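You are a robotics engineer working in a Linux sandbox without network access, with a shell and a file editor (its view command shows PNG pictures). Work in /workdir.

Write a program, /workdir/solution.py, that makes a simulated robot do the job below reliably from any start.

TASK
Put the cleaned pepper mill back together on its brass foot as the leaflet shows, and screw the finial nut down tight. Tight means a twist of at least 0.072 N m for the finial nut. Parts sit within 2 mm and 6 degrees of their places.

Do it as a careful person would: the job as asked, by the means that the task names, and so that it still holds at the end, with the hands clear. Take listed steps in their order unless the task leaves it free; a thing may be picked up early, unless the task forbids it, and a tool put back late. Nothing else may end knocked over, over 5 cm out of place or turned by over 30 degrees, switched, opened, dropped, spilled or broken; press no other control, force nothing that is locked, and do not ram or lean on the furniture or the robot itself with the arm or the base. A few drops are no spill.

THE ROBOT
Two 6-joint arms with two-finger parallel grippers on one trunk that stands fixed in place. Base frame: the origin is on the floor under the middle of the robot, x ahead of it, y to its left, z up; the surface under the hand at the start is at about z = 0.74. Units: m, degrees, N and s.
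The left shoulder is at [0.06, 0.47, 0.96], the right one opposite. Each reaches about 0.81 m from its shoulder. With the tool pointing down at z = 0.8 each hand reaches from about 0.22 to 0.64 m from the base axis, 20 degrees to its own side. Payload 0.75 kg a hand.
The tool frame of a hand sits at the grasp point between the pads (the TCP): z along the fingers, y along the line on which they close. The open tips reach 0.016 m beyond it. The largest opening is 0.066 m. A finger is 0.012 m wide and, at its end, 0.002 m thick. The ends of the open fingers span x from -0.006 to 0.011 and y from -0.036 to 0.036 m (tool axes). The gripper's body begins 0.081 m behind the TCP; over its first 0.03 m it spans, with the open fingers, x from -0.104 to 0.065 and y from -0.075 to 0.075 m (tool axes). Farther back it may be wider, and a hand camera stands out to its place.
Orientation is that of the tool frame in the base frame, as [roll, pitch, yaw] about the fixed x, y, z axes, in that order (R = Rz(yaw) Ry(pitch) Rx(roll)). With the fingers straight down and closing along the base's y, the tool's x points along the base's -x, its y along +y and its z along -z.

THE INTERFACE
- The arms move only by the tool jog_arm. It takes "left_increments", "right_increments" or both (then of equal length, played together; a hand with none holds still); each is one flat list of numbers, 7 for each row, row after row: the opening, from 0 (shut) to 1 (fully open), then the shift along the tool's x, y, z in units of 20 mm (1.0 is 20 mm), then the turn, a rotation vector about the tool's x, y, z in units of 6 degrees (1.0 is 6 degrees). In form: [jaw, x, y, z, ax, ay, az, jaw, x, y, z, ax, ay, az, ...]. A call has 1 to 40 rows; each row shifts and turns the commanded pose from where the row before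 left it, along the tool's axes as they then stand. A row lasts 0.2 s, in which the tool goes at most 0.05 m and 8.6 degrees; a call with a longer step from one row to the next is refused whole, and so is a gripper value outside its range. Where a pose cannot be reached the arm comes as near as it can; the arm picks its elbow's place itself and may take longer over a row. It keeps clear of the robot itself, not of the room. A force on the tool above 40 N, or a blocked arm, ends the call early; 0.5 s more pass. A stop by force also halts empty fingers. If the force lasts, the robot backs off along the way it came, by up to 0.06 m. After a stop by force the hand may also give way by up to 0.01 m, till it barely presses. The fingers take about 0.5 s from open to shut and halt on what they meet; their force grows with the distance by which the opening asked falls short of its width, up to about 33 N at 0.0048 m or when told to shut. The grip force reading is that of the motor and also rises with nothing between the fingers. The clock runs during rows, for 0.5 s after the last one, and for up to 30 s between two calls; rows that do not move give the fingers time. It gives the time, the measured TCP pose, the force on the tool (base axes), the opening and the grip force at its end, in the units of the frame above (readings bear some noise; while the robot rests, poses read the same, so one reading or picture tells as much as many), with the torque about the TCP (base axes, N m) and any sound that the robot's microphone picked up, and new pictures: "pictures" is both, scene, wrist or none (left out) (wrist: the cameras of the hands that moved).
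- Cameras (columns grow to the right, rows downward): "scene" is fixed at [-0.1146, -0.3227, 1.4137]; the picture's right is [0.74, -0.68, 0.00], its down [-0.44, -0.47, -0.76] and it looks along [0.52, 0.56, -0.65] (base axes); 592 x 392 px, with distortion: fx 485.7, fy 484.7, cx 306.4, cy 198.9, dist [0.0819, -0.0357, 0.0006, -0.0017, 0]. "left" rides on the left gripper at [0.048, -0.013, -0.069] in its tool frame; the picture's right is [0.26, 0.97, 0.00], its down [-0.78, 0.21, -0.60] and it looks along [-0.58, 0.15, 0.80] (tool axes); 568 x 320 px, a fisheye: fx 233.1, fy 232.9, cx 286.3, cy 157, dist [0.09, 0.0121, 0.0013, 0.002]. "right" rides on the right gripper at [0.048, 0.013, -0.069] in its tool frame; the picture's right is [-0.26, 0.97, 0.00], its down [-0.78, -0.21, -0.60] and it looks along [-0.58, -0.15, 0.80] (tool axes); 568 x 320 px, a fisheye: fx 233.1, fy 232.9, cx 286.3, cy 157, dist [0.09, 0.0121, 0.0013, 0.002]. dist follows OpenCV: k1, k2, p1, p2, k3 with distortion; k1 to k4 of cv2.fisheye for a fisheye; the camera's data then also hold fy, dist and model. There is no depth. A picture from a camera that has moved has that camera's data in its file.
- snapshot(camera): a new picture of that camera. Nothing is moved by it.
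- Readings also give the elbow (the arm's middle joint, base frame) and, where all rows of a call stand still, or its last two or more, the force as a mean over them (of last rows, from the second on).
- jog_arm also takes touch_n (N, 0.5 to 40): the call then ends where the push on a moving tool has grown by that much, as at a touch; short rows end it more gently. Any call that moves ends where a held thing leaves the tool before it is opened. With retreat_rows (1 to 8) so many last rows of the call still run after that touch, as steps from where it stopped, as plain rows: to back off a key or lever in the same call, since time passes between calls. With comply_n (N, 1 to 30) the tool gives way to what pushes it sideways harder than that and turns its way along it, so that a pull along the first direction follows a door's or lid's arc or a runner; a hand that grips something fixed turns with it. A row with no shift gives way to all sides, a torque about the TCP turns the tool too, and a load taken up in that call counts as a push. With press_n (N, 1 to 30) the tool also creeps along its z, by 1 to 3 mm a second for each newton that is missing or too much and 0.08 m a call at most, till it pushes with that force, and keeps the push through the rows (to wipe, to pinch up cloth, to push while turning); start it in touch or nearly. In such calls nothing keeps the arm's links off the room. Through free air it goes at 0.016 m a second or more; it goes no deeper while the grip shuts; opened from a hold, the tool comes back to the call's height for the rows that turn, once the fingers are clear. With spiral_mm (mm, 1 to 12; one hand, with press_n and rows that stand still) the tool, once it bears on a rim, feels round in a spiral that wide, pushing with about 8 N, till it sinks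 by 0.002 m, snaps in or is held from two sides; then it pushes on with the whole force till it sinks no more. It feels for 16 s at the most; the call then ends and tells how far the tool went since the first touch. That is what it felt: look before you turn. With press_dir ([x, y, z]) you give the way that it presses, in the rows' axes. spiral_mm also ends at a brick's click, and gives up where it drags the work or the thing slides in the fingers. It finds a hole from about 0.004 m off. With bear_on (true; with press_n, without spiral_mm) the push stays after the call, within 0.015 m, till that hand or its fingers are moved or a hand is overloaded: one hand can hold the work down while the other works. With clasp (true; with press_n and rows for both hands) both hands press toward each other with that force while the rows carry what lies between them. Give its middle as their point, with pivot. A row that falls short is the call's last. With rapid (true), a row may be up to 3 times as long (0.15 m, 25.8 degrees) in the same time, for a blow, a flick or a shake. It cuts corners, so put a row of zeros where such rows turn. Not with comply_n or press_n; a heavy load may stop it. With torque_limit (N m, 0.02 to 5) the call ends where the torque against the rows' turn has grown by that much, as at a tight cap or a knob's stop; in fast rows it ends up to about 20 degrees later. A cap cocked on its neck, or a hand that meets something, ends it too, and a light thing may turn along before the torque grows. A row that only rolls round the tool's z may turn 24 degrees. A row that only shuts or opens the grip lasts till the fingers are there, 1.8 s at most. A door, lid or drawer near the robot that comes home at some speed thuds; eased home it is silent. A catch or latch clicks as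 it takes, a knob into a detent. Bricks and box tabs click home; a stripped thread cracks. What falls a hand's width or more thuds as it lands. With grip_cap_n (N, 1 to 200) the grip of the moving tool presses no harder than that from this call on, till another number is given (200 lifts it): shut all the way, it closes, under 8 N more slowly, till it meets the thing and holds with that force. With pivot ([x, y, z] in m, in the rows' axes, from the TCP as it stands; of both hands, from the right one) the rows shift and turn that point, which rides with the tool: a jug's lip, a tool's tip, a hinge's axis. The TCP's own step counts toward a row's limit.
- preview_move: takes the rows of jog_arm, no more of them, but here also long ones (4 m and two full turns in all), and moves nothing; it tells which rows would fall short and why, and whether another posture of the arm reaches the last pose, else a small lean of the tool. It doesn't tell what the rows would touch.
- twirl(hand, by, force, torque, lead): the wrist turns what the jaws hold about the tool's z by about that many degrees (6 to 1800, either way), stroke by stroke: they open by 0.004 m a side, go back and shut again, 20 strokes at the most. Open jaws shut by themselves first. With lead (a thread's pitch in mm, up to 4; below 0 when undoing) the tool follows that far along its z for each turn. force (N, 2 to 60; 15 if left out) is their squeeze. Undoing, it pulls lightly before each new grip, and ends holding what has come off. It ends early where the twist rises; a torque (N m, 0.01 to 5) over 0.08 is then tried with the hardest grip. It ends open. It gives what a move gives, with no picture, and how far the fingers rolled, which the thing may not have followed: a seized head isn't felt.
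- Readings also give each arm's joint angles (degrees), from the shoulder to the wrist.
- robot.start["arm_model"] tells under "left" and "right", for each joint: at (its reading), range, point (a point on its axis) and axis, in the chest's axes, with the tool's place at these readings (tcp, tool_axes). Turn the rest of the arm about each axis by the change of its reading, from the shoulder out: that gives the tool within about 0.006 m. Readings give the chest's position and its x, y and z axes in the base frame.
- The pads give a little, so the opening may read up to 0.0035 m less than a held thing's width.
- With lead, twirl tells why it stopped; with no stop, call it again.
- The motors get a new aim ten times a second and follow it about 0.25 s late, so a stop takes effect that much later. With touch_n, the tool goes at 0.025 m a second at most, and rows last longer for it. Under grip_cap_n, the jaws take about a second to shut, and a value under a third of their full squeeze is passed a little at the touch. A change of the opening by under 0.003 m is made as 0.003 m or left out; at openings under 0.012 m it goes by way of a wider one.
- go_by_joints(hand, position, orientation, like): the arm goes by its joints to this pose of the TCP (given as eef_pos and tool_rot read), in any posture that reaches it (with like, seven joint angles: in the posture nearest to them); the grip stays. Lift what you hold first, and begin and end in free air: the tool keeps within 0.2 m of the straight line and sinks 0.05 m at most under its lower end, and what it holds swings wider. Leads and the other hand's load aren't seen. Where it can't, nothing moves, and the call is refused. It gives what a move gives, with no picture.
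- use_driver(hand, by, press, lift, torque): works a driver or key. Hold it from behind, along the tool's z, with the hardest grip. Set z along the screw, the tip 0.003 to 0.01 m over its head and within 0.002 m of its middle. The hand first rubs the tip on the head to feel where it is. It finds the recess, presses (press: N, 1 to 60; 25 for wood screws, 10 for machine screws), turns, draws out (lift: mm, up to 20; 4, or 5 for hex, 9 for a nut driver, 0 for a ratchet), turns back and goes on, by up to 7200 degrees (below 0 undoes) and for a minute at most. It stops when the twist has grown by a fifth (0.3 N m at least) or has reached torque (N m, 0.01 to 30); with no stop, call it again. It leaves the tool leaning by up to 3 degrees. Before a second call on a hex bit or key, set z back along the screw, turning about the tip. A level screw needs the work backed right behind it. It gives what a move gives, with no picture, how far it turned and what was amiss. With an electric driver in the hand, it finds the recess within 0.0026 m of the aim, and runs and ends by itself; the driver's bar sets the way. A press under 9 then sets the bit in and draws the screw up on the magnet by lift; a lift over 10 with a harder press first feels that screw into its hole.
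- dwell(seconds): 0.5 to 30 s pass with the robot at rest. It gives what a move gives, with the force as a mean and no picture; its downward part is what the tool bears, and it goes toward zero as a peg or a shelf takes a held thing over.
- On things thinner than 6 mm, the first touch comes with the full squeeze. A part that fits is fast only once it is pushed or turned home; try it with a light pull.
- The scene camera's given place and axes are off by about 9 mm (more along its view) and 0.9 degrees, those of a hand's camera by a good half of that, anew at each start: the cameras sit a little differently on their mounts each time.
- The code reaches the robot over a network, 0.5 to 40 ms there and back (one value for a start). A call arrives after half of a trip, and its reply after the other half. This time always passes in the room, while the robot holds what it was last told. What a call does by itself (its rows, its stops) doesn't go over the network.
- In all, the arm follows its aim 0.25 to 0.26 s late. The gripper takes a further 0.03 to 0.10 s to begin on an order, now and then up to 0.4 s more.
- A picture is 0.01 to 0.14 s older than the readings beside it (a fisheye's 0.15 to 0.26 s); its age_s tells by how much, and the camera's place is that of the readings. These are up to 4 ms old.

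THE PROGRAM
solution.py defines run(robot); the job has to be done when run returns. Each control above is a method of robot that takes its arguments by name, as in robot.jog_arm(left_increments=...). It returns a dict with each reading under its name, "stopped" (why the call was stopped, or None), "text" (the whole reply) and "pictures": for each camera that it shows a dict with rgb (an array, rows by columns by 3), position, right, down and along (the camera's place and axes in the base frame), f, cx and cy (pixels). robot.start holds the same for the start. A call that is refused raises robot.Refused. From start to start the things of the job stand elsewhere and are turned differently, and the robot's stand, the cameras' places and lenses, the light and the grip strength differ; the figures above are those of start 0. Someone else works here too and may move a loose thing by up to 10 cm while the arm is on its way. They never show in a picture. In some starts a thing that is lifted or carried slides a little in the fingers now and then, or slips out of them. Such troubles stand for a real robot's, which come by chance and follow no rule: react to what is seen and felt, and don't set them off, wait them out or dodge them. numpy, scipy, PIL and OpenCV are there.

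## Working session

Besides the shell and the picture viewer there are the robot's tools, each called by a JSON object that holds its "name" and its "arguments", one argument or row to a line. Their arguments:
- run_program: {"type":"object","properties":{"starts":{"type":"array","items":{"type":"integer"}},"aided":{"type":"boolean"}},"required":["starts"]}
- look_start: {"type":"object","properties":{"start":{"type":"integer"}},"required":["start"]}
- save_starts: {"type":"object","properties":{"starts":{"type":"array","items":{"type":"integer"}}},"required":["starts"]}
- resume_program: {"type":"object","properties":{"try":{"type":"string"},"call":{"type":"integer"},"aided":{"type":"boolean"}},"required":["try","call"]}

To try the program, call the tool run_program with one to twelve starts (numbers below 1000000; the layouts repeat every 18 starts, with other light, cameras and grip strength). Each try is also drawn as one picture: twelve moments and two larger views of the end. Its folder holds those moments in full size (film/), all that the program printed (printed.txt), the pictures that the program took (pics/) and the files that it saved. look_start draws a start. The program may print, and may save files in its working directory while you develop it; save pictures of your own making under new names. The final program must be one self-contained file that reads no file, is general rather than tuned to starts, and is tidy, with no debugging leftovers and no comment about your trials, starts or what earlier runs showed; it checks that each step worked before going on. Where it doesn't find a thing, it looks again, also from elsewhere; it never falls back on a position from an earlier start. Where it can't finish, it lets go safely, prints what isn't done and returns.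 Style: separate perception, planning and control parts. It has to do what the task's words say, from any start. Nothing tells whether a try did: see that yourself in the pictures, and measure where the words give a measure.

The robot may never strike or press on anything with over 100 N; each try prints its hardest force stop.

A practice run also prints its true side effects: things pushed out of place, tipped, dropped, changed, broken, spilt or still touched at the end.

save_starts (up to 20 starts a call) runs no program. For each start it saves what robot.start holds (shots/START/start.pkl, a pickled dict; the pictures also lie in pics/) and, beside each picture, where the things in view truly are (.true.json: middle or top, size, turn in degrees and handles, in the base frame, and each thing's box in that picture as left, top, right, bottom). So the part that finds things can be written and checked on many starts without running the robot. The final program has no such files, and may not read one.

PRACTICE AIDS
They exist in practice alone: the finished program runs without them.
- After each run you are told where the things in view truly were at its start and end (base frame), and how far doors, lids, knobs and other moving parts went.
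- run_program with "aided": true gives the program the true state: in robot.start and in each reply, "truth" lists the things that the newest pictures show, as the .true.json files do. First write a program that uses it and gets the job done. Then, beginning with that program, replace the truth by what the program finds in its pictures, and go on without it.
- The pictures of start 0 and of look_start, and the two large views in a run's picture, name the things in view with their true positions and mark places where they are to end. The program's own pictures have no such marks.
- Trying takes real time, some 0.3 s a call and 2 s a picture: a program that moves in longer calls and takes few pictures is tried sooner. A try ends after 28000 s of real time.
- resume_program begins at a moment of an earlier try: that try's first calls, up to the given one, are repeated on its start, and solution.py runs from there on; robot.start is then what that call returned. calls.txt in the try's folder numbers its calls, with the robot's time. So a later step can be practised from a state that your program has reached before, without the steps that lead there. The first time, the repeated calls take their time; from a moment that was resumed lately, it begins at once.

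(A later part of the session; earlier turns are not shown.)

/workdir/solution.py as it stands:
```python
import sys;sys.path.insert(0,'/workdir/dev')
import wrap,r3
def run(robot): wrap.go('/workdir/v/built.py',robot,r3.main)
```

{"name": "run_program", "arguments": {
  "starts": [0,3,9,10,12,15],
  "aided": true
}}

```text
start 0: the program ran to its end; ended at 93 s after 68 calls; force stops 0; side effects: none; picture: runs/026_start0/film.png
truly, at the start (base frame, m): mill foot middle [0.406, 0.215, 0.807], turned 147.0 degrees; cone burr middle [0.49, 0.203, 0.749], turned 158.0 degrees; ring burr middle [0.307, 0.099, 0.747], turned 117.0 degrees; spring middle [0.526, 0.352, 0.748], turned -53.0 degrees; shaft guide middle [0.301, 0.209, 0.744], turned 18.0 degrees; tall barrel middle [0.31, 0.408, 0.764], turned -67.0 degrees; brass band middle [0.3, -0.099, 0.746], turned -149.0 degrees; short barrel middle [0.448, 0.016, 0.754], turned -85.0 degrees; drive plate middle [0.532, 0.047, 0.746], turned 134.0 degrees; mill head middle [0.452, 0.33, 0.756], turned -45.0 degrees; finial nut middle [0.528, 0.132, 0.75], turned -85.0 degrees; pepper mill leaflet middle [0.675, 0.217, 0.873], turned -91.0 degrees
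truly, at the end (base frame, m): mill foot middle [0.406, 0.215, 0.807], turned 147.0 degrees; cone burr middle [0.49, 0.203, 0.749], turned 158.0 degrees; ring burr middle [0.307, 0.099, 0.747], turned 117.0 degrees; spring middle [0.501, 0.411, 0.748], turned 138.0 degrees; shaft guide middle [0.301, 0.209, 0.744], turned 18.0 degrees; tall barrel middle [0.31, 0.408, 0.764], turned -67.0 degrees; brass band middle [0.3, -0.099, 0.746], turned -149.0 degrees; short barrel middle [0.448, 0.016, 0.754], turned -85.0 degrees; drive plate middle [0.532, 0.047, 0.746], turned 134.0 degrees; mill head middle [0.452, 0.33, 0.756], turned -45.0 degrees; finial nut middle [0.528, 0.132, 0.75], turned -85.0 degrees; blue napkin middle [0.4, -0.411, 0.759], its own corners [[0.316, -0.414, 0.75], [0.394, -0.519, 0.742], [0.442, -0.312, 0.76], [0.369, -0.293, 0.743]], 21% lying open; pepper mill leaflet middle [0.675, 0.217, 0.873], turned -91.0 degrees; folded orange t-shirt middle [0.362, 0.815, 0.771], turned -89.0 degrees; folded orange t-shirt middle [0.365, 0.819, 0.75], turned -91.0 degrees
ENDED AttributeError("'function' object has no attribute 'cur'") [('go', 73), ('main', 35), ('exam', 19), ('truth', 8)]
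calls 68

start 3: the program ran to its end; ended at 90 s after 71 calls; force stops 0; side effects: none; picture: runs/026_start3/film.png
truly, at the start (base frame, m): mill foot middle [0.312, 0.234, 0.807], turned 97.0 degrees; cone burr middle [0.455, 0.169, 0.749], turned -139.0 degrees; ring burr middle [0.464, 0.065, 0.747], turned 124.0 degrees; spring middle [0.389, 0.148, 0.748], turned 145.0 degrees; shaft guide middle [0.404, -0.108, 0.744], turned 130.0 degrees; tall barrel middle [0.301, 0.396, 0.764], turned 47.0 degrees; brass band middle [0.41, -0.027, 0.746], turned -111.0 degrees; short barrel middle [0.522, -0.168, 0.754], turned -31.0 degrees; drive plate middle [0.405, 0.096, 0.746], turned -5.0 degrees; mill head middle [0.466, 0.294, 0.756], turned 30.0 degrees; finial nut middle [0.397, 0.34, 0.75], turned 149.0 degrees; pepper mill leaflet middle [0.673, 0.158, 0.873], turned -90.0 degrees
truly, at the end (base frame, m): mill foot middle [0.312, 0.234, 0.807], turned 97.0 degrees; cone burr middle [0.455, 0.169, 0.749], turned -139.0 degrees; ring burr middle [0.464, 0.065, 0.747], turned 124.0 degrees; spring middle [0.389, 0.148, 0.748], turned 145.0 degrees; shaft guide middle [0.404, -0.108, 0.744], turned 130.0 degrees; tall barrel middle [0.301, 0.396, 0.764], turned 47.0 degrees; brass band middle [0.41, -0.027, 0.746], turned -111.0 degrees; short barrel middle [0.592, -0.149, 0.754], turned 13.0 degrees; drive plate middle [0.405, 0.096, 0.746], turned -5.0 degrees; mill head middle [0.466, 0.294, 0.756], turned 30.0 degrees; finial nut middle [0.397, 0.34, 0.75], turned 149.0 degrees; blue napkin middle [0.4, -0.411, 0.759], its own corners [[0.316, -0.414, 0.75], [0.394, -0.519, 0.742], [0.442, -0.312, 0.76], [0.369, -0.293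, 0.743]], 21% lying open; pepper mill leaflet middle [0.673, 0.158, 0.873], turned -90.0 degrees
ENDED AttributeError("'function' object has no attribute 'cur'") [('go', 73), ('main', 35), ('exam', 19), ('truth', 8)]
calls 71

start 9: the program ran to its end; ended at 90 s after 67 calls; force stops 0; side effects: none; picture: runs/026_start9/film.png
truly, at the start (base frame, m): mill foot middle [0.514, 0.109, 0.807], turned 105.0 degrees; cone burr middle [0.464, -0.013, 0.749], turned -139.0 degrees; ring burr middle [0.402, 0.025, 0.747], turned 134.0 degrees; spring middle [0.352, 0.061, 0.748], turned -91.0 degrees; shaft guide middle [0.527, 0.018, 0.744], turned 50.0 degrees; tall barrel middle [0.398, 0.251, 0.764], turned -172.0 degrees; brass band middle [0.327, -0.142, 0.746], turned -107.0 degrees; short barrel middle [0.435, -0.081, 0.754], turned 0.0 degrees; drive plate middle [0.431, 0.117, 0.746], turned -180.0 degrees; mill head middle [0.35, 0.351, 0.756], turned 124.0 degrees; finial nut middle [0.286, 0.435, 0.75], turned 39.0 degrees; pepper mill leaflet middle [0.674, 0.14, 0.873], turned -90.0 degrees
truly, at the end (base frame, m): mill foot middle [0.514, 0.109, 0.807], turned 105.0 degrees; cone burr middle [0.464, -0.013, 0.749], turned -139.0 degrees; ring burr middle [0.402, 0.025, 0.747], turned 134.0 degrees; spring middle [0.352, 0.061, 0.748], turned -91.0 degrees; shaft guide middle [0.527, 0.018, 0.744], turned 50.0 degrees; tall barrel middle [0.398, 0.251, 0.764], turned -172.0 degrees; brass band middle [0.327, -0.142, 0.746], turned -107.0 degrees; short barrel middle [0.435, -0.081, 0.754], turned 0.0 degrees; drive plate middle [0.431, 0.117, 0.746], turned -180.0 degrees; mill head middle [0.35, 0.351, 0.756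], turned 124.0 degrees; finial nut middle [0.492, 0.454, 0.75], turned 142.0 degrees; blue napkin middle [0.4, -0.411, 0.759], its own corners [[0.316, -0.414, 0.75], [0.394, -0.519, 0.742], [0.442, -0.312, 0.76], [0.369, -0.293, 0.743]], 21% lying open; pepper mill leaflet middle [0.674, 0.14, 0.873], turned -90.0 degrees; folded orange t-shirt middle [0.362, 0.815, 0.771], turned -89.0 degrees; folded orange t-shirt middle [0.365, 0.819, 0.75], turned -91.0 degrees
ENDED AttributeError("'function' object has no attribute 'cur'") [('go', 73), ('main', 35), ('exam', 19), ('truth', 8)]
calls 67

start 10: the program ran to its end; ended at 92 s after 70 calls; force stops 0; side effects: none; picture: runs/026_start10/film.png
truly, at the start (base frame, m): mill foot middle [0.294, -0.085, 0.807], turned -21.0 degrees; cone burr middle [0.356, 0.029, 0.749], turned 101.0 degrees; ring burr middle [0.465, 0.098, 0.747], turned 130.0 degrees; spring middle [0.319, 0.003, 0.748], turned -96.0 degrees; shaft guide middle [0.46, 0.182, 0.744], turned -124.0 degrees; tall barrel middle [0.511, 0.278, 0.764], turned 8.0 degrees; brass band middle [0.467, -0.122, 0.746], turned 9.0 degrees; short barrel middle [0.531, -0.034, 0.754], turned 166.0 degrees; drive plate middle [0.311, 0.107, 0.746], turned -93.0 degrees; mill head middle [0.434, 0.383, 0.756], turned -130.0 degrees; finial nut middle [0.46, 0.028, 0.75], turned -168.0 degrees; blue napkin middle [0.4, -0.411, 0.759], its own corners [[0.316, -0.414, 0.75], [0.394, -0.519, 0.742], [0.442, -0.312, 0.76], [0.369, -0.293, 0.743]], 21% lying open; pepper mill leaflet middle [0.684, 0.137, 0.873], turned -90.0 degrees
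truly, at the end (base frame, m): mill foot middle [0.294, -0.085, 0.807], turned -21.0 degrees; cone burr middle [0.356, 0.029, 0.749], turned 101.0 degrees; ring burr middle [0.465, 0.098, 0.747], turned 130.0 degrees; spring middle [0.319, 0.003, 0.748], turned -96.0 degrees; shaft guide middle [0.46, 0.182, 0.744], turned -124.0 degrees; tall barrel middle [0.511, 0.278, 0.764], turned 8.0 degrees; brass band middle [0.467, -0.122, 0.746], turned 9.0 degrees; short barrel middle [0.531, -0.034, 0.754], turned 166.0 degrees; drive plate middle [0.304, 0.211, 0.746], turned -166.0 degrees; mill head middle [0.434, 0.383, 0.756], turned -130.0 degrees; finial nut middle [0.46, 0.028, 0.75], turned -168.0 degrees; blue napkin middle [0.4, -0.411, 0.759], its own corners [[0.316, -0.414, 0.75], [0.394, -0.519, 0.742], [0.442, -0.312, 0.76], [0.369, -0.293, 0.743]], 21% lying open; pepper mill leaflet middle [0.684, 0.137, 0.873], turned -90.0 degrees
ENDED AttributeError("'function' object has no attribute 'cur'") [('go', 73), ('main', 35), ('exam', 19), ('truth', 8)]
calls 70

start 12: the program ran to its end; ended at 87 s after 66 calls; force stops 0; side effects: none; picture: runs/026_start12/film.png
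truly, at the start (base frame, m): mill foot middle [0.438, 0.183, 0.807], turned 86.0 degrees; cone burr middle [0.263, 0.445, 0.749], turned -163.0 degrees; ring burr middle [0.312, -0.102, 0.747], turned 120.0 degrees; spring middle [0.465, 0.268, 0.748], turned -137.0 degrees; shaft guide middle [0.444, 0.107, 0.744], turned 112.0 degrees; tall barrel middle [0.372, 0.453, 0.764], turned 114.0 degrees; brass band middle [0.27, 0.03, 0.746], turned -20.0 degrees; short barrel middle [0.475, -0.107, 0.754], turned 150.0 degrees; drive plate middle [0.349, 0.299, 0.746], turned -10.0 degrees; mill head middle [0.312, 0.222, 0.756], turned 98.0 degrees; finial nut middle [0.348, -0.029, 0.75], turned 134.0 degrees; pepper mill leaflet middle [0.606, 0.199, 0.873], turned -91.0 degrees
truly, at the end (base frame, m): mill foot middle [0.438, 0.183, 0.807], turned 86.0 degrees; cone burr middle [0.263, 0.445, 0.749], turned -163.0 degrees; ring burr middle [0.312, -0.102, 0.747], turned 120.0 degrees; spring middle [0.465, 0.268, 0.748], turned -137.0 degrees; shaft guide middle [0.444, 0.107, 0.744], turned 112.0 degrees; tall barrel middle [0.372, 0.453, 0.764], turned 114.0 degrees; brass band middle [0.27, 0.03, 0.746], turned -20.0 degrees; short barrel middle [0.531, -0.125, 0.754], turned -154.0 degrees; drive plate middle [0.349, 0.299, 0.746], turned -10.0 degrees; mill head middle [0.312, 0.222, 0.756], turned 98.0 degrees; finial nut middle [0.348, -0.029, 0.75], turned 134.0 degrees; blue napkin middle [0.35, -0.411, 0.759], its own corners [[0.266, -0.413, 0.75], [0.344, -0.519, 0.742], [0.392, -0.312, 0.76], [0.32, -0.293, 0.743]], 21% lying open; pepper mill leaflet middle [0.606, 0.199, 0.873], turned -91.0 degrees
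ENDED AttributeError("'function' object has no attribute 'cur'") [('go', 73), ('main', 35), ('exam', 19), ('truth', 8)]
calls 66

start 15: the program ran to its end; ended at 89 s after 68 calls; force stops 0; side effects: none; picture: runs/026_start15/film.png
truly, at the start (base frame, m): mill foot middle [0.333, 0.069, 0.807], turned 64.0 degrees; cone burr middle [0.305, -0.042, 0.749], turned 152.0 degrees; ring burr middle [0.3, -0.162, 0.747], turned 143.0 degrees; spring middle [0.482, -0.136, 0.748], turned 98.0 degrees; shaft guide middle [0.352, 0.204, 0.744], turned 22.0 degrees; tall barrel middle [0.28, 0.286, 0.764], turned 61.0 degrees; brass band middle [0.444, 0.154, 0.746], turned 131.0 degrees; short barrel middle [0.412, -0.202, 0.754], turned -116.0 degrees; drive plate middle [0.465, 0.061, 0.746], turned 123.0 degrees; mill head middle [0.487, 0.354, 0.756], turned 1.0 degrees; finial nut middle [0.399, -0.031, 0.75], turned 109.0 degrees; pepper mill leaflet middle [0.633, 0.105, 0.873], turned -91.0 degrees; blue napkin middle [0.35, -0.461, 0.759], its own corners [[0.266, -0.463, 0.75], [0.344, -0.569, 0.742], [0.392, -0.362, 0.76], [0.32, -0.343, 0.743]], 21% lying open
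truly, at the end (base frame, m): mill foot middle [0.333, 0.069, 0.807], turned 64.0 degrees; cone burr middle [0.305, -0.042, 0.749], turned 152.0 degrees; ring burr middle [0.265, -0.196, 0.756], turned -128.0 degrees; spring middle [0.482, -0.136, 0.748], turned 98.0 degrees; shaft guide middle [0.352, 0.204, 0.744], turned 22.0 degrees; tall barrel middle [0.28, 0.286, 0.764], turned 61.0 degrees; brass band middle [0.444, 0.154, 0.746], turned 131.0 degrees; short barrel middle [0.412, -0.202, 0.754], turned -116.0 degrees; drive plate middle [0.465, 0.061, 0.746], turned 123.0 degrees; mill head middle [0.487, 0.354, 0.756], turned 1.0 degrees; finial nut middle [0.399, -0.031, 0.75], turned 109.0 degrees; blue napkin middle [0.35, -0.461, 0.759], its own corners [[0.266, -0.463, 0.75], [0.344, -0.569, 0.742], [0.392, -0.362, 0.76], [0.32, -0.343, 0.743]], 21% lying open; folded orange t-shirt middle [0.312, 0.765, 0.771], turned -89.0 degrees; folded orange t-shirt middle [0.315, 0.769, 0.75], turned -91.0 degrees
ENDED AttributeError("'function' object has no attribute 'cur'") [('go', 73), ('main', 35), ('exam', 19), ('truth', 8)]
calls 68
```

```bash
cd /workdir; ls; ls dev src bak; wc -l src/*; cat dev/r3.py; cat dev/wrap.py; cat dev/exp.py
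```

```text
bak
dev
pics
runs
shots
solution.py
src
start0
v
bak:
solution_025.py
src_020
src_021
src_023
src_025

dev:
__pycache__
a1.py
a2.py
a3.py
a4.py
a5.py
a6.py
a7.py
a8.py
a9.py
b1.py
b2.py
build.py
c1.py
c2.py
c3.py
c4.py
c5.py
c6.py
c7.py
c8.py
c9.py
cam.py
dry.py
e_arm.py
ex.py
ex2.py
exp.py
lg.py
lib0.py
lib1.py
mont.py
plot.py
r1.py
r2.py
r3.py
res.py
shapes0.py
survey0.py
sv.py
t1.py
t2.py
t3.py
t4.py
t5.py
t6.py
t7.py
t8.py
t9.py
u1.py
u2.py
u3.py
u4.py
u5.py
u6.py
u7.py
u8.py
u9.py
w1.py
w2.py
w3.py
w4.py
w5.py
w6.py
w7.py
w8.py
w9.py
wrap.py
x1.py
x2.py
y1.py
y2.py
y3.py
y4.py
y5.py
y6.py
y7.py
y8.py
y9.py
z1.py
z2.py
z3.py

src:
__pycache__
a_geometry.py
b_parts.py
c_pictures.py
d_measure.py
e_calibration.py
f_scene.py
g_planning.py
h_arm.py
i_handling.py
j_job.py
      0 src/__pycache__
    153 src/a_geometry.py
    144 src/b_parts.py
    182 src/c_pictures.py
    120 src/d_measure.py
     80 src/e_calibration.py
    149 src/f_scene.py
    314 src/g_planning.py
    188 src/h_arm.py
    230 src/i_handling.py
    236 src/j_job.py
   1796 total
"""topple parts with the righting machinery, then examine them (and stand them up again)"""
import numpy as np,wrap
def main(G,robot,plan=None):
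    globals().update({k:v for k,v in G.items() if not k.startswith('__') and k!='print'})
    job=Job(robot);job.survey();S=job.scene;PL=job.planner
    rng=np.random.default_rng(int(S.place(FOOT)[0]*1e6))
    def truth(part):
        job.arm.picture();return wrap.cur['log'][-1]['truth'].get(part.name)
    def release(part,waist,upright,tilt,hand):
        ax=tool_axes(0,tilt);level=Fallen(part,abs(upright-tilt),0).grip[2]
        drop=max(0,0.012-headroom(UP*(TABLE+level)-ax@waist,ax));spot=waist-ax.T@UP*(level+drop)
        for place in PL.roomy_places(part,[hand],job.hold.point,0.1)[:40]:
            yaws=rng.permutation(PL.yaws(hand,place))[:4]
            st=PL.stance(hand,place,[(tool_axes(y,tilt),spot) for y in yaws],0.066,PL.obstacles(part))
            if st and st.room>0.01:
                job.set_down(st);S.unsure.add(part);return yaw_and_tilt(st.axes)[0]+math.pi
        raise Trouble('no release')
    def exam(part,heading):
        t=truth(part)
        if t: S.renew(part,np.array(t['centre'])+(0 if part is not FOOT else -0.058*np.array([math.cos(heading),math.sin(heading),0])*(t['tilt']>10)))
        wrap.cur['note']=(part.name,len(wrap.cur['log']),heading)
        try: job.examine(part)
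        finally: wrap.cur['note']=None
        t=truth(part);b=S.body(part)
        out.append('%s %s>%s'%(part.name[:7],t and t['tilt'],'up' if b is part else '%d/%d'%(round(b.tilt/DEG),round(wrap(b.heading-heading)/DEG))))
        return t
    out=[]
    for part in [PARTS[i] for i in rng.permutation(len(PARTS))[:plan or 6]]:
        try:
            sts=[s for s in (PL.grasp(part,S.place(part),HANDS,(t,)) for t in (-30,-20,-10,0)) if s]
            if not sts: continue
            job.take(part,sts[0]);t0=yaw_and_tilt(sts[0].axes)[1]
            waist=job.hold.spot+job.hold.axes.T@UP*part.waist
            heading=release(part,waist,t0,min(t0+(95 if part.height>15 else 105)*DEG,75*DEG),sts[0].hand)
            t=exam(part,heading)
            if t and 60<t['tilt']<120 and 180 in part.tilts and rng.random()<0.5 and part in S.fallen:
                f=S.fallen[part]=Fallen(part,part.tilts[0]*DEG,heading)
                ax=tool_axes(heading+math.pi,-25*DEG);spot=np.array([PAD_MIDDLE,0,FINGER_END-5*MM])-ax.T@f.grip
                st=PL.stance(job.arm.hand,S.place(part),[(ax,spot)],opening(f),PL.obstacles(part))
                if st and st.room>0.004:
                    job.take(part,st);up=upright_tilt(f,ax)
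                    heading=release(part,job.hold.spot+ax.T@f.grip,up,up+175*DEG,st.hand);exam(part,heading)
        except Trouble as e:
            out.append('%s: %s'%(part.name[:7],str(e)[:40]));job.recover()
            if S.held: job.let_go(S.held)
    print('; '.join(out))
"""development wrapper: logs calls, pictures and truth around the real program"""
import sys,pickle,traceback,glob,os,json;sys.path[:0]=['/workdir/dev']
import numpy as np
np.set_printoptions(precision=1,suppress=True,linewidth=200)
SKIP={'run','call','go','insist','_send','_picture','g','<lambda>','<module>','follow','move','send','picture','main','<listcomp>','resume','f'}
class Counted:
    def __init__(s,r,n=0): s.r=r;s.n=n;s.start=r.start;s.Refused=r.Refused
    def __getattr__(s,k):
        def f(**a): s.n+=1;return getattr(s.r,k)(**a)
        return f
def dump(G,job,robot,name):
    class P(pickle.Pickler):
        def persistent_id(s,o):
            if isinstance(o,G['Part']): return o.name
            if o is robot: return 'robot'
    P(open('state_%s_%d.pkl'%(name.replace(' ',''),robot.n),'wb')).dump(job)
def load(G,robot,path):
    class U(pickle.Unpickler):
        def persistent_load(s,i): return robot if i=='robot' else [p for p in G['PARTS'] if p.name==i][0]
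    return U(open(path,'rb')).load()
cur={}
def install(G,robot):
    LOG=[];Arm=G['Arm'];Job=G['Job'];cur['log']=LOG
    def where():
        return '/'.join(f.name for f in traceback.extract_stack()[:-2] if f.filename=='prog.py' and f.name not in SKIP)
    send=Arm.send;picture=Arm.picture;init=Job.__init__
    def _init(s,*a): init(s,*a);cur['job']=s
    def _send(s,*a,**k):
        try: return send(s,*a,**k)
        finally:
            j=cur['job'];r=s.reply
            LOG.append(dict(k='move',w=where(),h=s.hand,t=r['time'],n=robot.n,aim=s.aim,q=s.q,gap=s.gap,pose=s.pose,f=r[s.hand+'_ft_force'],mf=r.get(s.hand+'_mean force'),tq=r[s.hand+'_ft_torque'],built=j.scene.built,held=j.scene.held and j.scene.held.name,spot=j.hold and j.hold.spot))
            x=[l[:110] for l in r['text'].split('\n') if not l.startswith(('time','left_','right_','chest','left joints','right joints','stops so far'))]
            if x: print('  ! %.0f'%r['time'],where(),x)
    def _picture(s):
        got={}
        class R:
            def snapshot(_,**k): got.update(robot.snapshot(**k));return got
        s.robot=R()
        try: p=picture(s)
        finally: s.robot=robot
        j=cur['job'];d=dict(got['pictures'][s.hand]);d['rgb']=G['cv2'].imencode('.png',d['rgb'])[1]
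        tr={t['name']:t for t in got.get('truth',[])}
        LOG.append(dict(k='pic',w=where(),h=s.hand,t=s.reply['time'],n=robot.n,q=s.q,gap=s.gap,data=d,truth=tr,model=(s.model.mount_at,s.model.mount_axes,s.model.errors),built=j.scene.built,held=j.scene.held and j.scene.held.name,spot=j.hold and j.hold.spot,marks={p.name:m.place for p,m in j.scene.marks.items()},fallen={p.name:(f.tilt,f.heading) for p,f in j.scene.fallen.items()},note=cur.get('note')))
        return p
    Arm.send=_send;Arm.picture=_picture;Job.__init__=_init
    side=open('trace.txt','w')
    def now(): return max(A.reply['time'] for A in cur['job'].arms.values())
    def _print(*a):
        t=' '.join(map(str,a));print('%.0f'%now(),t,file=side,flush=True)
        if not t.startswith(('turns','#')): print('%.0f'%now(),t,flush=True)
    G['print']=_print
    def trace(name,save=False):
        f=getattr(Job,name)
        def g(s,*a,**k):
            d=[x.name if hasattr(x,'name') else '%s yaw %.0f tilt %.0f room %.0f at %s'%(x.hand,*np.degrees(G['yaw_and_tilt'](x.axes)),x.room*1e3,np.round(x.point[:2]*100)) for x in a if hasattr(x,'name') or hasattr(x,'room')]
            if save: dump(G,s,robot,name+str(s.scene.built))
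            else: _print('#',name,*d)
            return f(s,*a,**k)
        setattr(Job,name,g)
    for n in ('take','set_down','align','take_off','examine'):
        if hasattr(Job,n): trace(n)
    for n in ('fit','tighten','recover','place_foot'):
        if hasattr(Job,n): trace(n,True)
    return LOG
def go(path,robot,main=None,state=None):
    import types;m=types.ModuleType('prog');sys.modules['prog']=m;G=m.__dict__
    src=open(path).read();open('prog.py','w').write(src)
    robot=Counted(robot,int(state[:-4].split('_')[-1]) if state else 0)
    exec(compile(src,'prog.py','exec'),G);LOG=install(G,robot)
    try:
        if state: cur['job']=load(G,robot,state);main(G,cur['job'])
        elif main: main(G,robot)
        else: G['run'](robot)
    except Exception as e: print('ENDED',repr(e),[(f.name,f.lineno) for f in traceback.extract_tb(e.__traceback__)[-4:]])
    finally:
        pickle.dump(LOG,open('log.pkl','wb'));print('calls',robot.n)
import sys
open('/workdir/solution.py','w').write(f"import sys;sys.path.insert(0,'/workdir/dev')\nimport wrap,{sys.argv[1]}\ndef run(robot): wrap.go('/workdir/v/built.py',robot,{sys.argv[1]}.main)\n")wc: src/__pycache__: Is a directory
```

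```bash
cd /workdir; cat src/a_geometry.py src/b_parts.py src/c_pictures.py
```

```text
import contextlib
import functools
import itertools
import math
from dataclasses import dataclass, replace

import cv2
import numpy as np
from scipy.spatial.distance import cdist
from scipy.spatial.transform import Rotation

# =====================================================================
# Geometry and kinematics (metres and radians unless a name says otherwise)
# =====================================================================

MM = 1e-3
DEG = math.pi / 180
UP = np.array([0.0, 0.0, 1.0])
DOWN = np.diag([-1.0, 1.0, -1.0])   # tool axes with the fingers straight down
TABLE = 0.74
HANDS = ("left", "right")

SHOULDER = {"left": np.array([0.06, 0.47, 0.96]), "right": np.array([0.06, -0.47, 0.96])}
UPPER_ARM = np.array([0.0596, 0.0, 0.3])
FOREARM = 0.3
WRIST_TO_TCP = 0.1998
JOINT_LOW = np.array([-175, -104, 2, -175, -105, -175]) * DEG
JOINT_HIGH = np.array([175, 70, 178, 175, 126, 175]) * DEG


def rot_x(a):
    c, s = math.cos(a), math.sin(a)
    return np.array([[1, 0, 0], [0, c, -s], [0, s, c]])


def rot_y(a):
    c, s = math.cos(a), math.sin(a)
    return np.array([[c, 0, s], [0, 1, 0], [-s, 0, c]])


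def rot_z(a):
    c, s = math.cos(a), math.sin(a)
    return np.array([[c, -s, 0], [s, c, 0], [0, 0, 1]])


def rotation(vector):
    return cv2.Rodrigues(np.asarray(vector, float))[0]


def rotation_vector(matrix):
    return Rotation.from_matrix(matrix).as_rotvec()


def wrap(angle, period=2 * math.pi):
    return (angle + period / 2) % period - period / 2


def norm(vector):
    return float(np.linalg.norm(vector))


def at_height(point, z):
    return np.array([point[0], point[1], z])


def tool_axes(yaw, tilt=0.0):
    """Fingers down and closing level, the camera's side turned away from `yaw`, the fingers swung toward it by `tilt`."""
    return rot_z(yaw) @ rot_y(-tilt) @ DOWN


def yaw_and_tilt(axes):
    yaw = math.atan2(-axes[0, 1], axes[1, 1])
    return yaw, math.atan2(axes[0, 2] * math.cos(yaw) + axes[1, 2] * math.sin(yaw), -axes[2, 2])


class Trouble(Exception):
    """A step did not go as planned."""


def forward(hand, q):
    """Tool pose of the nominal arm at joint angles q."""
    waist = rot_z(-q[0])
    forearm = waist @ rot_y(q[1] + q[2])
    axes = forearm @ rot_z(-q[3]) @ rot_y(q[4]) @ rot_z(-q[5])
    elbow = SHOULDER[hand] + waist @ rot_y(q[1]) @ UPPER_ARM
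    return elbow + FOREARM * forearm[:, 2] + WRIST_TO_TCP * axes[:, 2], axes


def inverse(hand, point, axes):
    """Joint angles of the nominal arm (elbow up, wrist bent down); None beyond its reach."""
    w = point - WRIST_TO_TCP * axes[:, 2] - SHOULDER[hand]
    upper, reach = norm(UPPER_ARM), norm(w)
    cosine = (reach ** 2 - upper ** 2 - FOREARM ** 2) / (2 * upper * FOREARM)
    if abs(cosine) >= 1:
        return None
    bend, crank = math.acos(cosine), math.atan2(UPPER_ARM[0], UPPER_ARM[2])
    lead = math.atan2(FOREARM * math.sin(bend), upper + FOREARM * cosine)
    q0, q1, q2 = -math.atan2(w[1], w[0]), math.atan2(math.hypot(w[0], w[1]), w[2]) - lead - crank, bend + crank
    m = (rot_z(-q0) @ rot_y(q1 + q2)).T @ axes
    return np.array([q0, q1, q2, -math.atan2(m[1, 2], m[0, 2]), math.acos(np.clip(m[2, 2], -1, 1)),
                     -math.atan2(m[2, 1], -m[2, 0])])


class ArmModel:
    """An arm's kinematics with the errors that calibration has found in it."""

    FINGERTIPS = np.array([0.005, 0.0, 0.012])
    # How large the errors may be: joint readings, place and lean of the base, turn and place of the camera.
    SPREAD = np.repeat([2.5 * DEG, 8 * MM, 0.5 * DEG, 0.3 * DEG, 0.4 * MM], [6, 3, 2, 3, 3])

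    def __init__(self, hand, mount_at, mount_axes):
        self.hand, self.mount_at, self.mount_axes = hand, mount_at, mount_axes      # the camera's, in tool axes
        self.set_errors(np.zeros(len(self.SPREAD)))

    def set_errors(self, errors):
        self.errors = errors
        self.offsets, self.shift, self.lean = errors[:6], errors[6:9], rotation([*errors[9:11], 0])
        turn = rotation(errors[11:14])
        self.camera_at = self.FINGERTIPS + turn @ (self.mount_at - self.FINGERTIPS) + errors[14:]
        self.camera_axes = turn @ self.mount_axes

    def tool(self, q):
        point, axes = forward(self.hand, q + self.offsets)
        base = SHOULDER[self.hand]
        return base + self.shift + self.lean @ (point - base), self.lean @ axes

    def forearm(self, q):
        """Points along the forearm."""
        point, axes = self.tool(q)
        direction = (rot_z(-q[0]) @ rot_y(q[1] + q[2]))[:, 2]
        return point - WRIST_TO_TCP * axes[:, 2] - np.outer(np.linspace(0, FOREARM, 11), direction)

    def camera(self, q):
        point, axes = self.tool(q)
        return point + axes @ self.camera_at, axes @ self.camera_axes

    def joints(self, point, axes, margin=1 * DEG):
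        """Joint readings that put the tool at a pose; None if it is out of reach."""
        base = SHOULDER[self.hand]
        q = inverse(self.hand, base + self.lean.T @ (point - base - self.shift), self.lean.T @ axes)
        if q is None:
            return None
        q = q - self.offsets
        inside = (q > JOINT_LOW + margin).all() and (q < JOINT_HIGH - margin).all()
        return q if inside and q[2] > 16 * DEG + 3 * margin and q[4] > 12 * DEG else None

    def polar(self, point):
        """Bearing and distance of a point from the shoulder, seen from above."""
        x, y, _ = point - SHOULDER[self.hand]
        return math.atan2(y, x), math.hypot(x, y)

    def from_polar(self, bearing, distance, z):
        return at_height(SHOULDER[self.hand][:2] + distance * np.array([math.cos(bearing), math.sin(bearing)]), z)
from a_geometry import *
# =====================================================================
# The parts of the mill
# =====================================================================

class Shape:
    """Solids of revolution on one axis, each given by its outline (radius, height), counterclockwise.

    screens: further solids, which only hide
    """

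    CELL = 0.1 * MM

    def __init__(self, outlines, screens=(), materials=()):
        self.outlines, self.materials = outlines, materials
        self.radius, self.height = np.concatenate([*outlines, *screens]).max(0)
        self.slimmest = self.radius         # half its least width from above
        solid = np.zeros((int(self.height / self.CELL) + 8, int(self.radius / self.CELL) + 8), np.uint8)
        for outline in [*outlines, *screens]:
            cv2.fillPoly(solid, [np.round(outline / self.CELL).astype(np.int32)], 1)
        self.solid = cv2.erode(solid, np.ones((7, 7), np.uint8)) > 0

    def hides(self, points, eye):
        """Which points, in the shape's axes, it hides from an eye."""
        reach = min(math.hypot(self.height, 2 * self.radius), 0.12)
        sight = (eye - points) / np.linalg.norm(eye - points, axis=1, keepdims=True)
        path = points[:, None] + sight[:, None] * np.arange(0.5 * MM, reach, 1.2 * MM)[:, None]
        rows = (path[..., 2] / self.CELL).astype(int)
        columns = (np.hypot(path[..., 0], path[..., 1]) / self.CELL).astype(int)
        inside = (rows >= 0) & (rows < self.solid.shape[0]) & (columns < self.solid.shape[1])
        return (self.solid[rows * inside, columns * inside] & inside).any(1)

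    def contours(self, eye, spacing):
        """Points and directions of the rims and outlines that an eye sees."""
        away, heading = math.hypot(eye[0], eye[1]), math.atan2(eye[1], eye[0])
        points, directions = [], []
        for outline in self.outlines:
            sides = np.roll(outline, -1, 0) - outline
            normals = np.c_[sides[:, 1], -sides[:, 0]] / np.linalg.norm(sides, axis=1, keepdims=True)
            for (r, z), side, normal, before in zip(outline, sides, normals, np.roll(normals, 1, 0)):
                angles = np.linspace(0, 2 * math.pi, int(2 * math.pi * r / spacing), endpoint=False)
                faces = [n[0] * (away * np.cos(angles - heading) - r) + n[1] * (eye[2] - z) > 0 for n in (normal, before)]
                angles = angles[faces[0] | faces[1] if normal @ before < 0.6 else faces[0] ^ faces[1]]
                points.append(np.c_[r * np.cos(angles), r * np.sin(angles), np.full(len(angles), z)])
                directions.append(np.c_[-np.sin(angles), np.cos(angles), np.zeros(len(angles))])
                graze = normal[0] * r - normal[1] * (eye[2] - z)
                if normal[0] > 0 and abs(graze) < normal[0] * away:
                    count = max(1, round(norm(side) * away / norm(eye) / spacing))
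                    along = (r, z) + side * ((np.arange(count) + 0.5) / count)[:, None]
                    for angle in heading + math.acos(graze / (normal[0] * away)) * np.array([-1, 1]):
                        spread = np.array([[math.cos(angle), math.sin(angle), 0], [0, 0, 1]])
                        points.append(along @ spread)
                        directions.append(np.tile(side @ spread / norm(side), (count, 1)))
        points, directions = np.concatenate(points), np.concatenate(directions)
        seen = ~self.hides(points, eye)
        return points[seen], directions[seen]


class Part:
    """A part of the mill, standing upright. The numbers are given in mm and degrees.

    seat: height of its underside over the table in the finished mill
    grip: height of the fingers' ends over its underside when it is held
    width: the gripper's reading then
    waist: the height at which it is best gripped when it has fallen over
    tilts: at which it can lie then
    keyed: its hole is square like the shaft
    two_sided: it is the same both ways up
    """

    def __init__(self, name, material, seat, grip, width, waist, tilts, outline, keyed=False, two_sided=False):
        self.name, self.material, self.tilts, self.keyed, self.two_sided = name, material, tilts, keyed, two_sided
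        self.seat, self.grip, self.width, self.waist = seat * MM, np.array([0, 0, grip * MM]), width * MM, waist * MM
        self.outline = np.array(outline, float) * MM
        self.shape = Shape([self.outline], materials={material})
        self.radius, self.height = self.shape.radius, self.shape.height

    def lies(self):
        """All the ways in which the part may rest on the table."""
        headings = range(0, 180 if self.two_sided else 360, 15)
        return [self] + [Fallen(self, tilt * DEG, heading * DEG) for tilt in self.tilts for heading in (headings if tilt < 180 else [0])]


class Fallen:
    """A part that lies on the table, tipped by `tilt` toward `heading`; it serves as its own shape.

    Its place is the point of the table under its middle, and `grip` leads from there to its waist.
    """

    def __init__(self, part, tilt, heading):
        self.part, self.tilt, self.heading, self.shape = part, tilt, heading, self
        self.name, self.materials = part.name, part.shape.materials
        self.upright = FOOT_AND_SHAFT if part is FOOT else part.shape
        self.axes = rot_z(heading) @ rot_y(tilt)
        radii, heights = np.concatenate(self.upright.outlines).T
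        levels = heights * math.cos(tilt) + np.outer([-1, 1], radii * math.sin(tilt))
        self.base = at_height(-self.axes[:, 2] * part.height / 2, -levels.min())
        self.grip = self.base + self.axes[:, 2] * part.waist
        self.width = part.width if part is FOOT else 2 * radii[np.abs(heights - part.waist) < 8 * MM].max()
        self.height, self.radius = np.ptp(levels), math.hypot(part.radius, part.height / 2 * math.sin(tilt))
        self.inverted = tilt > 170 * DEG
        self.slimmest = part.radius if self.inverted else min(part.radius, part.height / 2)

    def contours(self, eye, spacing):
        points, directions = self.upright.contours((eye - self.base) @ self.axes, spacing)
        return self.base + points @ self.axes.T, directions @ self.axes.T


# How each material's logarithmic colour differs from the mat's (red over green, green over blue, light), and its spread.
MATERIALS = {"brass": ((0.14, 0.25, -0.25), (0.07, 0.11, 0.25)), "wood": ((0.2, 0.03, -0.8), (0.07, 0.04, 0.25)),
             "dark": ((0.025, -0.03, -0.53), (0.03, 0.03, 0.17)), "bright": ((0.085, -0.07, -0.03), (0.035, 0.03, 0.23))}

# In the leaflet's order.
PARTS = [
    Part("mill foot", "brass", 0, 98, 6, 85, [103],
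         [(0, 0), (30, 0), (31.3, 7.5), (29, 12), (19, 12), (19, 17), (16.5, 17), (16.5, 12), (0, 12)]),
    Part("cone burr", "dark", 12, 5, 21.2, 5.5, [100, 180], [(3.6, 0), (11, 0), (10.3, 7), (7.6, 17), (3.6, 17)], keyed=True),
    Part("ring burr", "dark", 12, 4.5, 31.1, 6.6, [90, 180], [(12.7, 0), (15.8, 0), (15.8, 13.2), (12.6, 13.2), (11.6, 11.2)]),
    Part("spring", "bright", 29, 5, 12.7, 7.6, [90], [(5.4, 0), (6.8, 0), (6.8, 15.3), (5.4, 15.3)], two_sided=True),
    Part("shaft guide", "bright", 45, 2.5, 36.1, 3.9, [90], [(4.6, 0), (18.5, 0), (18.5, 7.7), (4.6, 7.7)], two_sided=True),
    Part("tall barrel", "wood", 12, 35, 50.4, 18, [96, 180],
         [(19.4, 0), (28.3, 0), (28, 18), (25, 41), (23, 42.5), (23, 47.3), (19.4, 47.3)]),
    Part("brass band", "brass", 54, 3.5, 52.7, 5.6, [90],
         [(22.9, 0), (25.4, 0), (26.4, 3.9), (26.3, 11.2), (22.9, 11.2)], two_sided=True),
    Part("short barrel", "wood", 60.5, 13, 54, 21, [84, 180],
         [(13.7, 0), (23, 0), (23, 4), (24.8, 4), (26.9, 28.8), (13.7, 28.8)]),
    Part("drive plate", "bright", 90, 5, 16.7, 1, [139, 180],
         [(3.6, 0), (19.5, 0), (19.5, 2), (8.7, 2), (8.8, 11.3), (3.6, 11.3)], keyed=True),
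    Part("mill head", "wood", 91, 4.5, 55.3, 11, [100, 180],
         [(4.5, 0), (27.8, 0), (28.5, 8), (27.3, 18), (23, 26), (13, 31), (4.5, 31.7)]),
    Part("finial nut", "brass", 123, 7, 21, 12, [85, 147],
         [(0, 0), (9.2, 0), (9.2, 2.5), (6.8, 5), (10.6, 9.9), (10.6, 15.5), (3.6, 20), (0, 20)]),
]
FOOT, NUT = PARTS[0], PARTS[-1]
SHAFT_SQUARE, SHAFT_TOP = 121 * MM, 134 * MM        # heights at which the square shaft and its threaded tip end
NUT_RESTS, PITCH = 128 * MM, 0.8 * MM               # the nut's height before its thread takes, and its way per turn
TIGHT = 0.072                                       # N m
FOOT_AND_SHAFT = Shape([FOOT.outline, np.array([(0, 12), (3.5, 12), (3.5, 121), (2.5, 122), (2.5, 134), (0, 134)]) * MM])


@functools.cache
def mill_shape(count):
    """The mill with its first `count` parts in place."""
    return Shape([part.outline + [0, part.seat] for part in PARTS[:count]], materials={part.material for part in PARTS[:count]})
from b_parts import *
# =====================================================================
# Perception: pictures and what can be measured in one
# =====================================================================

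WORK_AREA = np.array([[0.17, -0.40], [0.70, 0.58]])     # where on the table things are looked for
FINGER_END = 0.016                                      # tool z of the fingers' ends

# A finger in tool axes (mm, y from its pad outward): three edges that a hand's camera sees, and its hull.
FINGER_EDGES = np.array([[(1.4, 0, 15.2), (7.2, 0, 15.2)], [(9.8, 3.2, 12.3), (13.9, 12.0, -8.2)],
                         [(-10.3, 2.7, -11.9), (-1.6, 0.2, 12.2)]]) * MM
FINGER_HULL = np.array([(-0.6, 0, 15.2), (9.1, 0, 15.2), (9.2, 2, 15.2), (15.1, 14.5, -14), (19, 23, -30), (20, 45, -45),
                        (12, 75, -60), (-30, 60, -75), (-30, 7, -62), (-18.3, 4.9, -34), (24, 7, -50)]) * MM


def grid(*spans):
    return np.stack(np.meshgrid(*spans, indexing="ij"), -1).reshape(-1, len(spans))


def circle(count):
    angles = np.linspace(0, 2 * math.pi, count, endpoint=False)
    return np.c_[np.cos(angles), np.sin(angles)]


def cylinder(place, radius, height):
    rims = [np.c_[radius * circle(int(radius / MM) + 1), np.full(int(radius / MM) + 1, z)]
            for z in np.linspace(0, height, int(height / 0.012) + 2)]
    return np.concatenate(rims + [rims[-1] * [0.5, 0.5, 1]]) + place


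def sample(image, pixels):
    """The image's values at pixels of any shape; zero outside it."""
    flat = pixels.reshape(-1, 2).astype(np.float32)
    padded = np.resize(flat, (len(flat) // 512 + 1, 512, 2))
    values = cv2.remap(image, padded, None, cv2.INTER_CUBIC)
    return values.reshape(-1, *image.shape[2:])[:len(flat)].reshape(*pixels.shape[:-1], *image.shape[2:])


def climb(score, start, steps, rounds=4):
    """The nearest peak of a score that rates many parameter vectors at once; the steps halve each round."""
    best, moves = np.array(start, float), grid(*[[0, -1, 1]] * len(start)) * steps
    for _ in range(rounds):
        for _ in range(8):
            values = score(best + moves)
            best = best + moves[values.argmax()]
            if values.argmax() == 0:
                break
        moves = moves / 2
    return best, float(values.max())


@dataclass
class Blob:
    pixel: np.ndarray
    pixels: float           # radius in the picture
    radius: float
    colour: np.ndarray      # as in MATERIALS


class Picture:
    """A picture of a hand's fisheye camera, with the readings of the arm that carries it."""

    def __init__(self, data, model, q, gap):
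        self.rgb, self.model, self.q, self.gap = data["rgb"], model, q, gap
        self.focal, self.middle = np.array([data["f"], data["fy"]]), np.array([data["cx"], data["cy"]])
        self.bend = np.r_[np.asarray(data["dist"])[::-1], 1.0]
        self.edge_maps = {}
        self.settle()

    def settle(self):
        """Take the camera's place from the arm's model as it now stands."""
        self.eye, self.axes = self.model.camera(self.q)
        self.tool = self.model.tool(self.q)

    def project(self, points):
        local = (points - self.eye) @ self.axes
        spread = np.hypot(local[..., 0], local[..., 1]) + 1e-12
        angle = np.arctan2(spread, local[..., 2])
        return local[..., :2] * (angle * np.polyval(self.bend, angle ** 2) / spread)[..., None] * self.focal + self.middle

    def rays(self, pixels):
        """Lines of sight in the camera's axes."""
        flat = (pixels - self.middle) / self.focal
        spread = np.hypot(flat[..., 0], flat[..., 1]) + 1e-12
        angles = np.linspace(0, 1.6, 800)
        angle = np.interp(spread, angles * np.polyval(self.bend, angles ** 2), angles)
        return np.concatenate([flat * (np.sin(angle) / spread)[..., None], np.cos(angle)[..., None]], -1)

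    def on_plane(self, pixels, z):
        rays = self.rays(pixels) @ self.axes.T
        return self.eye + rays * ((z - self.eye[2]) / np.minimum(rays[..., 2], -1e-3))[..., None]

    def pixel_size(self, point):
        return norm(point - self.eye) / self.focal[0]

    def from_tool(self, points):
        return self.tool[0] + points @ self.tool[1].T

    def finger(self, points, side):
        return self.from_tool((points + [0, self.gap / 2, 0]) * [1, side, 1])

    def clear(self):
        """Mask of the pixels that show neither a finger nor the lens's rim."""
        mask = np.zeros(self.rgb.shape[:2], np.uint8)
        cv2.circle(mask, tuple(int(v) for v in self.middle), int(1.2 * self.focal[0]), 1, -1)
        for side in (-1, 1):
            cv2.fillConvexPoly(mask, cv2.convexHull(self.project(self.finger(FINGER_HULL, side)).round().astype(np.int32)), 0)
        return cv2.erode(mask, np.ones((5, 5), np.uint8), borderValue=0)

    def hide(self, points):
        """Leave out the pixels behind a thing with these corners."""
        cv2.fillConvexPoly(self.clear, cv2.convexHull(self.project(points).round().astype(np.int32)), 0)

    def shows(self, points):
        columns, rows = np.moveaxis(self.project(points).round().astype(int), -1, 0)
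        return self.clear[rows.clip(0, self.clear.shape[0] - 1), columns.clip(0, self.clear.shape[1] - 1)] > 0

    def edge_map(self, blur):
        """The colour gradient's outer product (xx, xy, yy) at each pixel."""
        if blur not in self.edge_maps:
            smooth = cv2.GaussianBlur(self.rgb.astype(np.float32), (0, 0), blur)
            dx, dy = (cv2.Scharr(smooth, -1, *order, scale=1 / 32) for order in ((1, 0), (0, 1)))
            self.edge_maps[blur] = np.dstack([(dx * dx).mean(2), (dx * dy).mean(2), (dy * dy).mean(2)])
        return self.edge_maps[blur]

    def normals(self, points, directions):
        along = self.project(points + directions * 1e-4) - self.project(points)
        return along[..., ::-1] * [1, -1] / (np.linalg.norm(along, axis=-1, keepdims=True) + 1e-12)

    def edge_strength(self, points, normals, blur=0.6):
        """How plainly an edge with the given normal shows at each point: about 0 for none, 1 for a clear one."""
        xx, xy, yy = np.moveaxis(sample(self.edge_map(blur), self.project(points)), -1, 0)
        across = xx * normals[:, 0] ** 2 + 2 * xy * normals[:, 0] * normals[:, 1] + yy * normals[:, 1] ** 2
        across = np.sqrt(np.maximum(2 * across - xx - yy, 0))
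        return np.log1p(across / 6) / 1.5

    def tones(self):
        return np.log(cv2.GaussianBlur(self.rgb.astype(np.float32), (0, 0), 1.0) + 10)

    def table(self):
        """For each pixel, the point of the table at which it looks."""
        rows, columns = self.rgb.shape[:2]
        return self.on_plane(grid(range(rows), range(columns))[:, ::-1], TABLE).reshape(rows, columns, 3)

    def mat(self):
        """Mask of the bare mat: wide, even areas that are green or, in glare, fade from green to white."""
        near = ((self.table[..., :2] > WORK_AREA[0] - 0.05) & (self.table[..., :2] < WORK_AREA[1] + 0.05)).all(2)
        near &= self.clear > 0
        over_red, over_blue, light = self.tones @ [-1, 1, 0], self.tones @ [0, 1, -1], self.tones[..., 1]
        green = near & (over_red + over_blue > 0.13) & (over_red > -0.03) & (over_blue > 0.03) & (light > 4)
        if green.sum() < 500:
            return green
        green = near & (over_red > np.median(over_red[green]) - 0.08) & (over_blue > 0.03) & (light > 4)
        slope = np.sqrt(self.edge_map(1.2)[..., 0] + self.edge_map(1.2)[..., 2])
        even = (slope < 1.5 + 2.5 * np.median(slope[green])) & (green | near & (light > 5.45) & (over_red > -0.02))
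        count, labels = cv2.connectedComponents(even.astype(np.uint8), connectivity=4)
        areas = np.linalg.norm(self.table - self.eye, axis=2) ** 2 / self.focal[0] ** 2
        total, greens = (np.bincount(labels[mask], areas[mask], count) for mask in (even, even & green))
        return ((total > 0.05 ** 2) & (greens > 0.15 * total))[labels] & even

    def blobs(self):
        """The patches that stand out from the bare mat."""
        inside = ((self.table[..., :2] > WORK_AREA[0]) & (self.table[..., :2] < WORK_AREA[1])).all(2)
        depth = cv2.distanceTransform((~self.mat & (self.clear > 0)).astype(np.uint8), cv2.DIST_L2, 5)
        depth = cv2.GaussianBlur(depth, (0, 0), 1.0)
        peaks = np.argwhere(inside & (depth > 3) & (depth >= cv2.dilate(depth, np.ones((7, 7)))))
        disc = grid(*[np.linspace(-1, 1, 17)] * 2)
        found = []
        for row, column in sorted(peaks, key=lambda peak: -depth[tuple(peak)]):
            pixel, radius = np.array([column, row], float), depth[row, column]
            ring = pixel + (1.35 * radius + 5) * circle(32)
            on_mat = sample(self.mat.astype(np.float32), ring) > 0.5
            if on_mat.mean() > 0.35 and all(norm(pixel - blob.pixel) > blob.pixels for blob in found):
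                red, green, blue = (sample(self.tones, pixel + radius * disc[np.hypot(*disc.T) <= 1]).mean(0)
                                    - np.median(sample(self.tones, ring[on_mat]), axis=0))
                size = radius * self.pixel_size(self.on_plane(pixel, TABLE + 0.01))
                found.append(Blob(pixel, radius, size, np.array([red - green, green - blue, green])))
        return found
```

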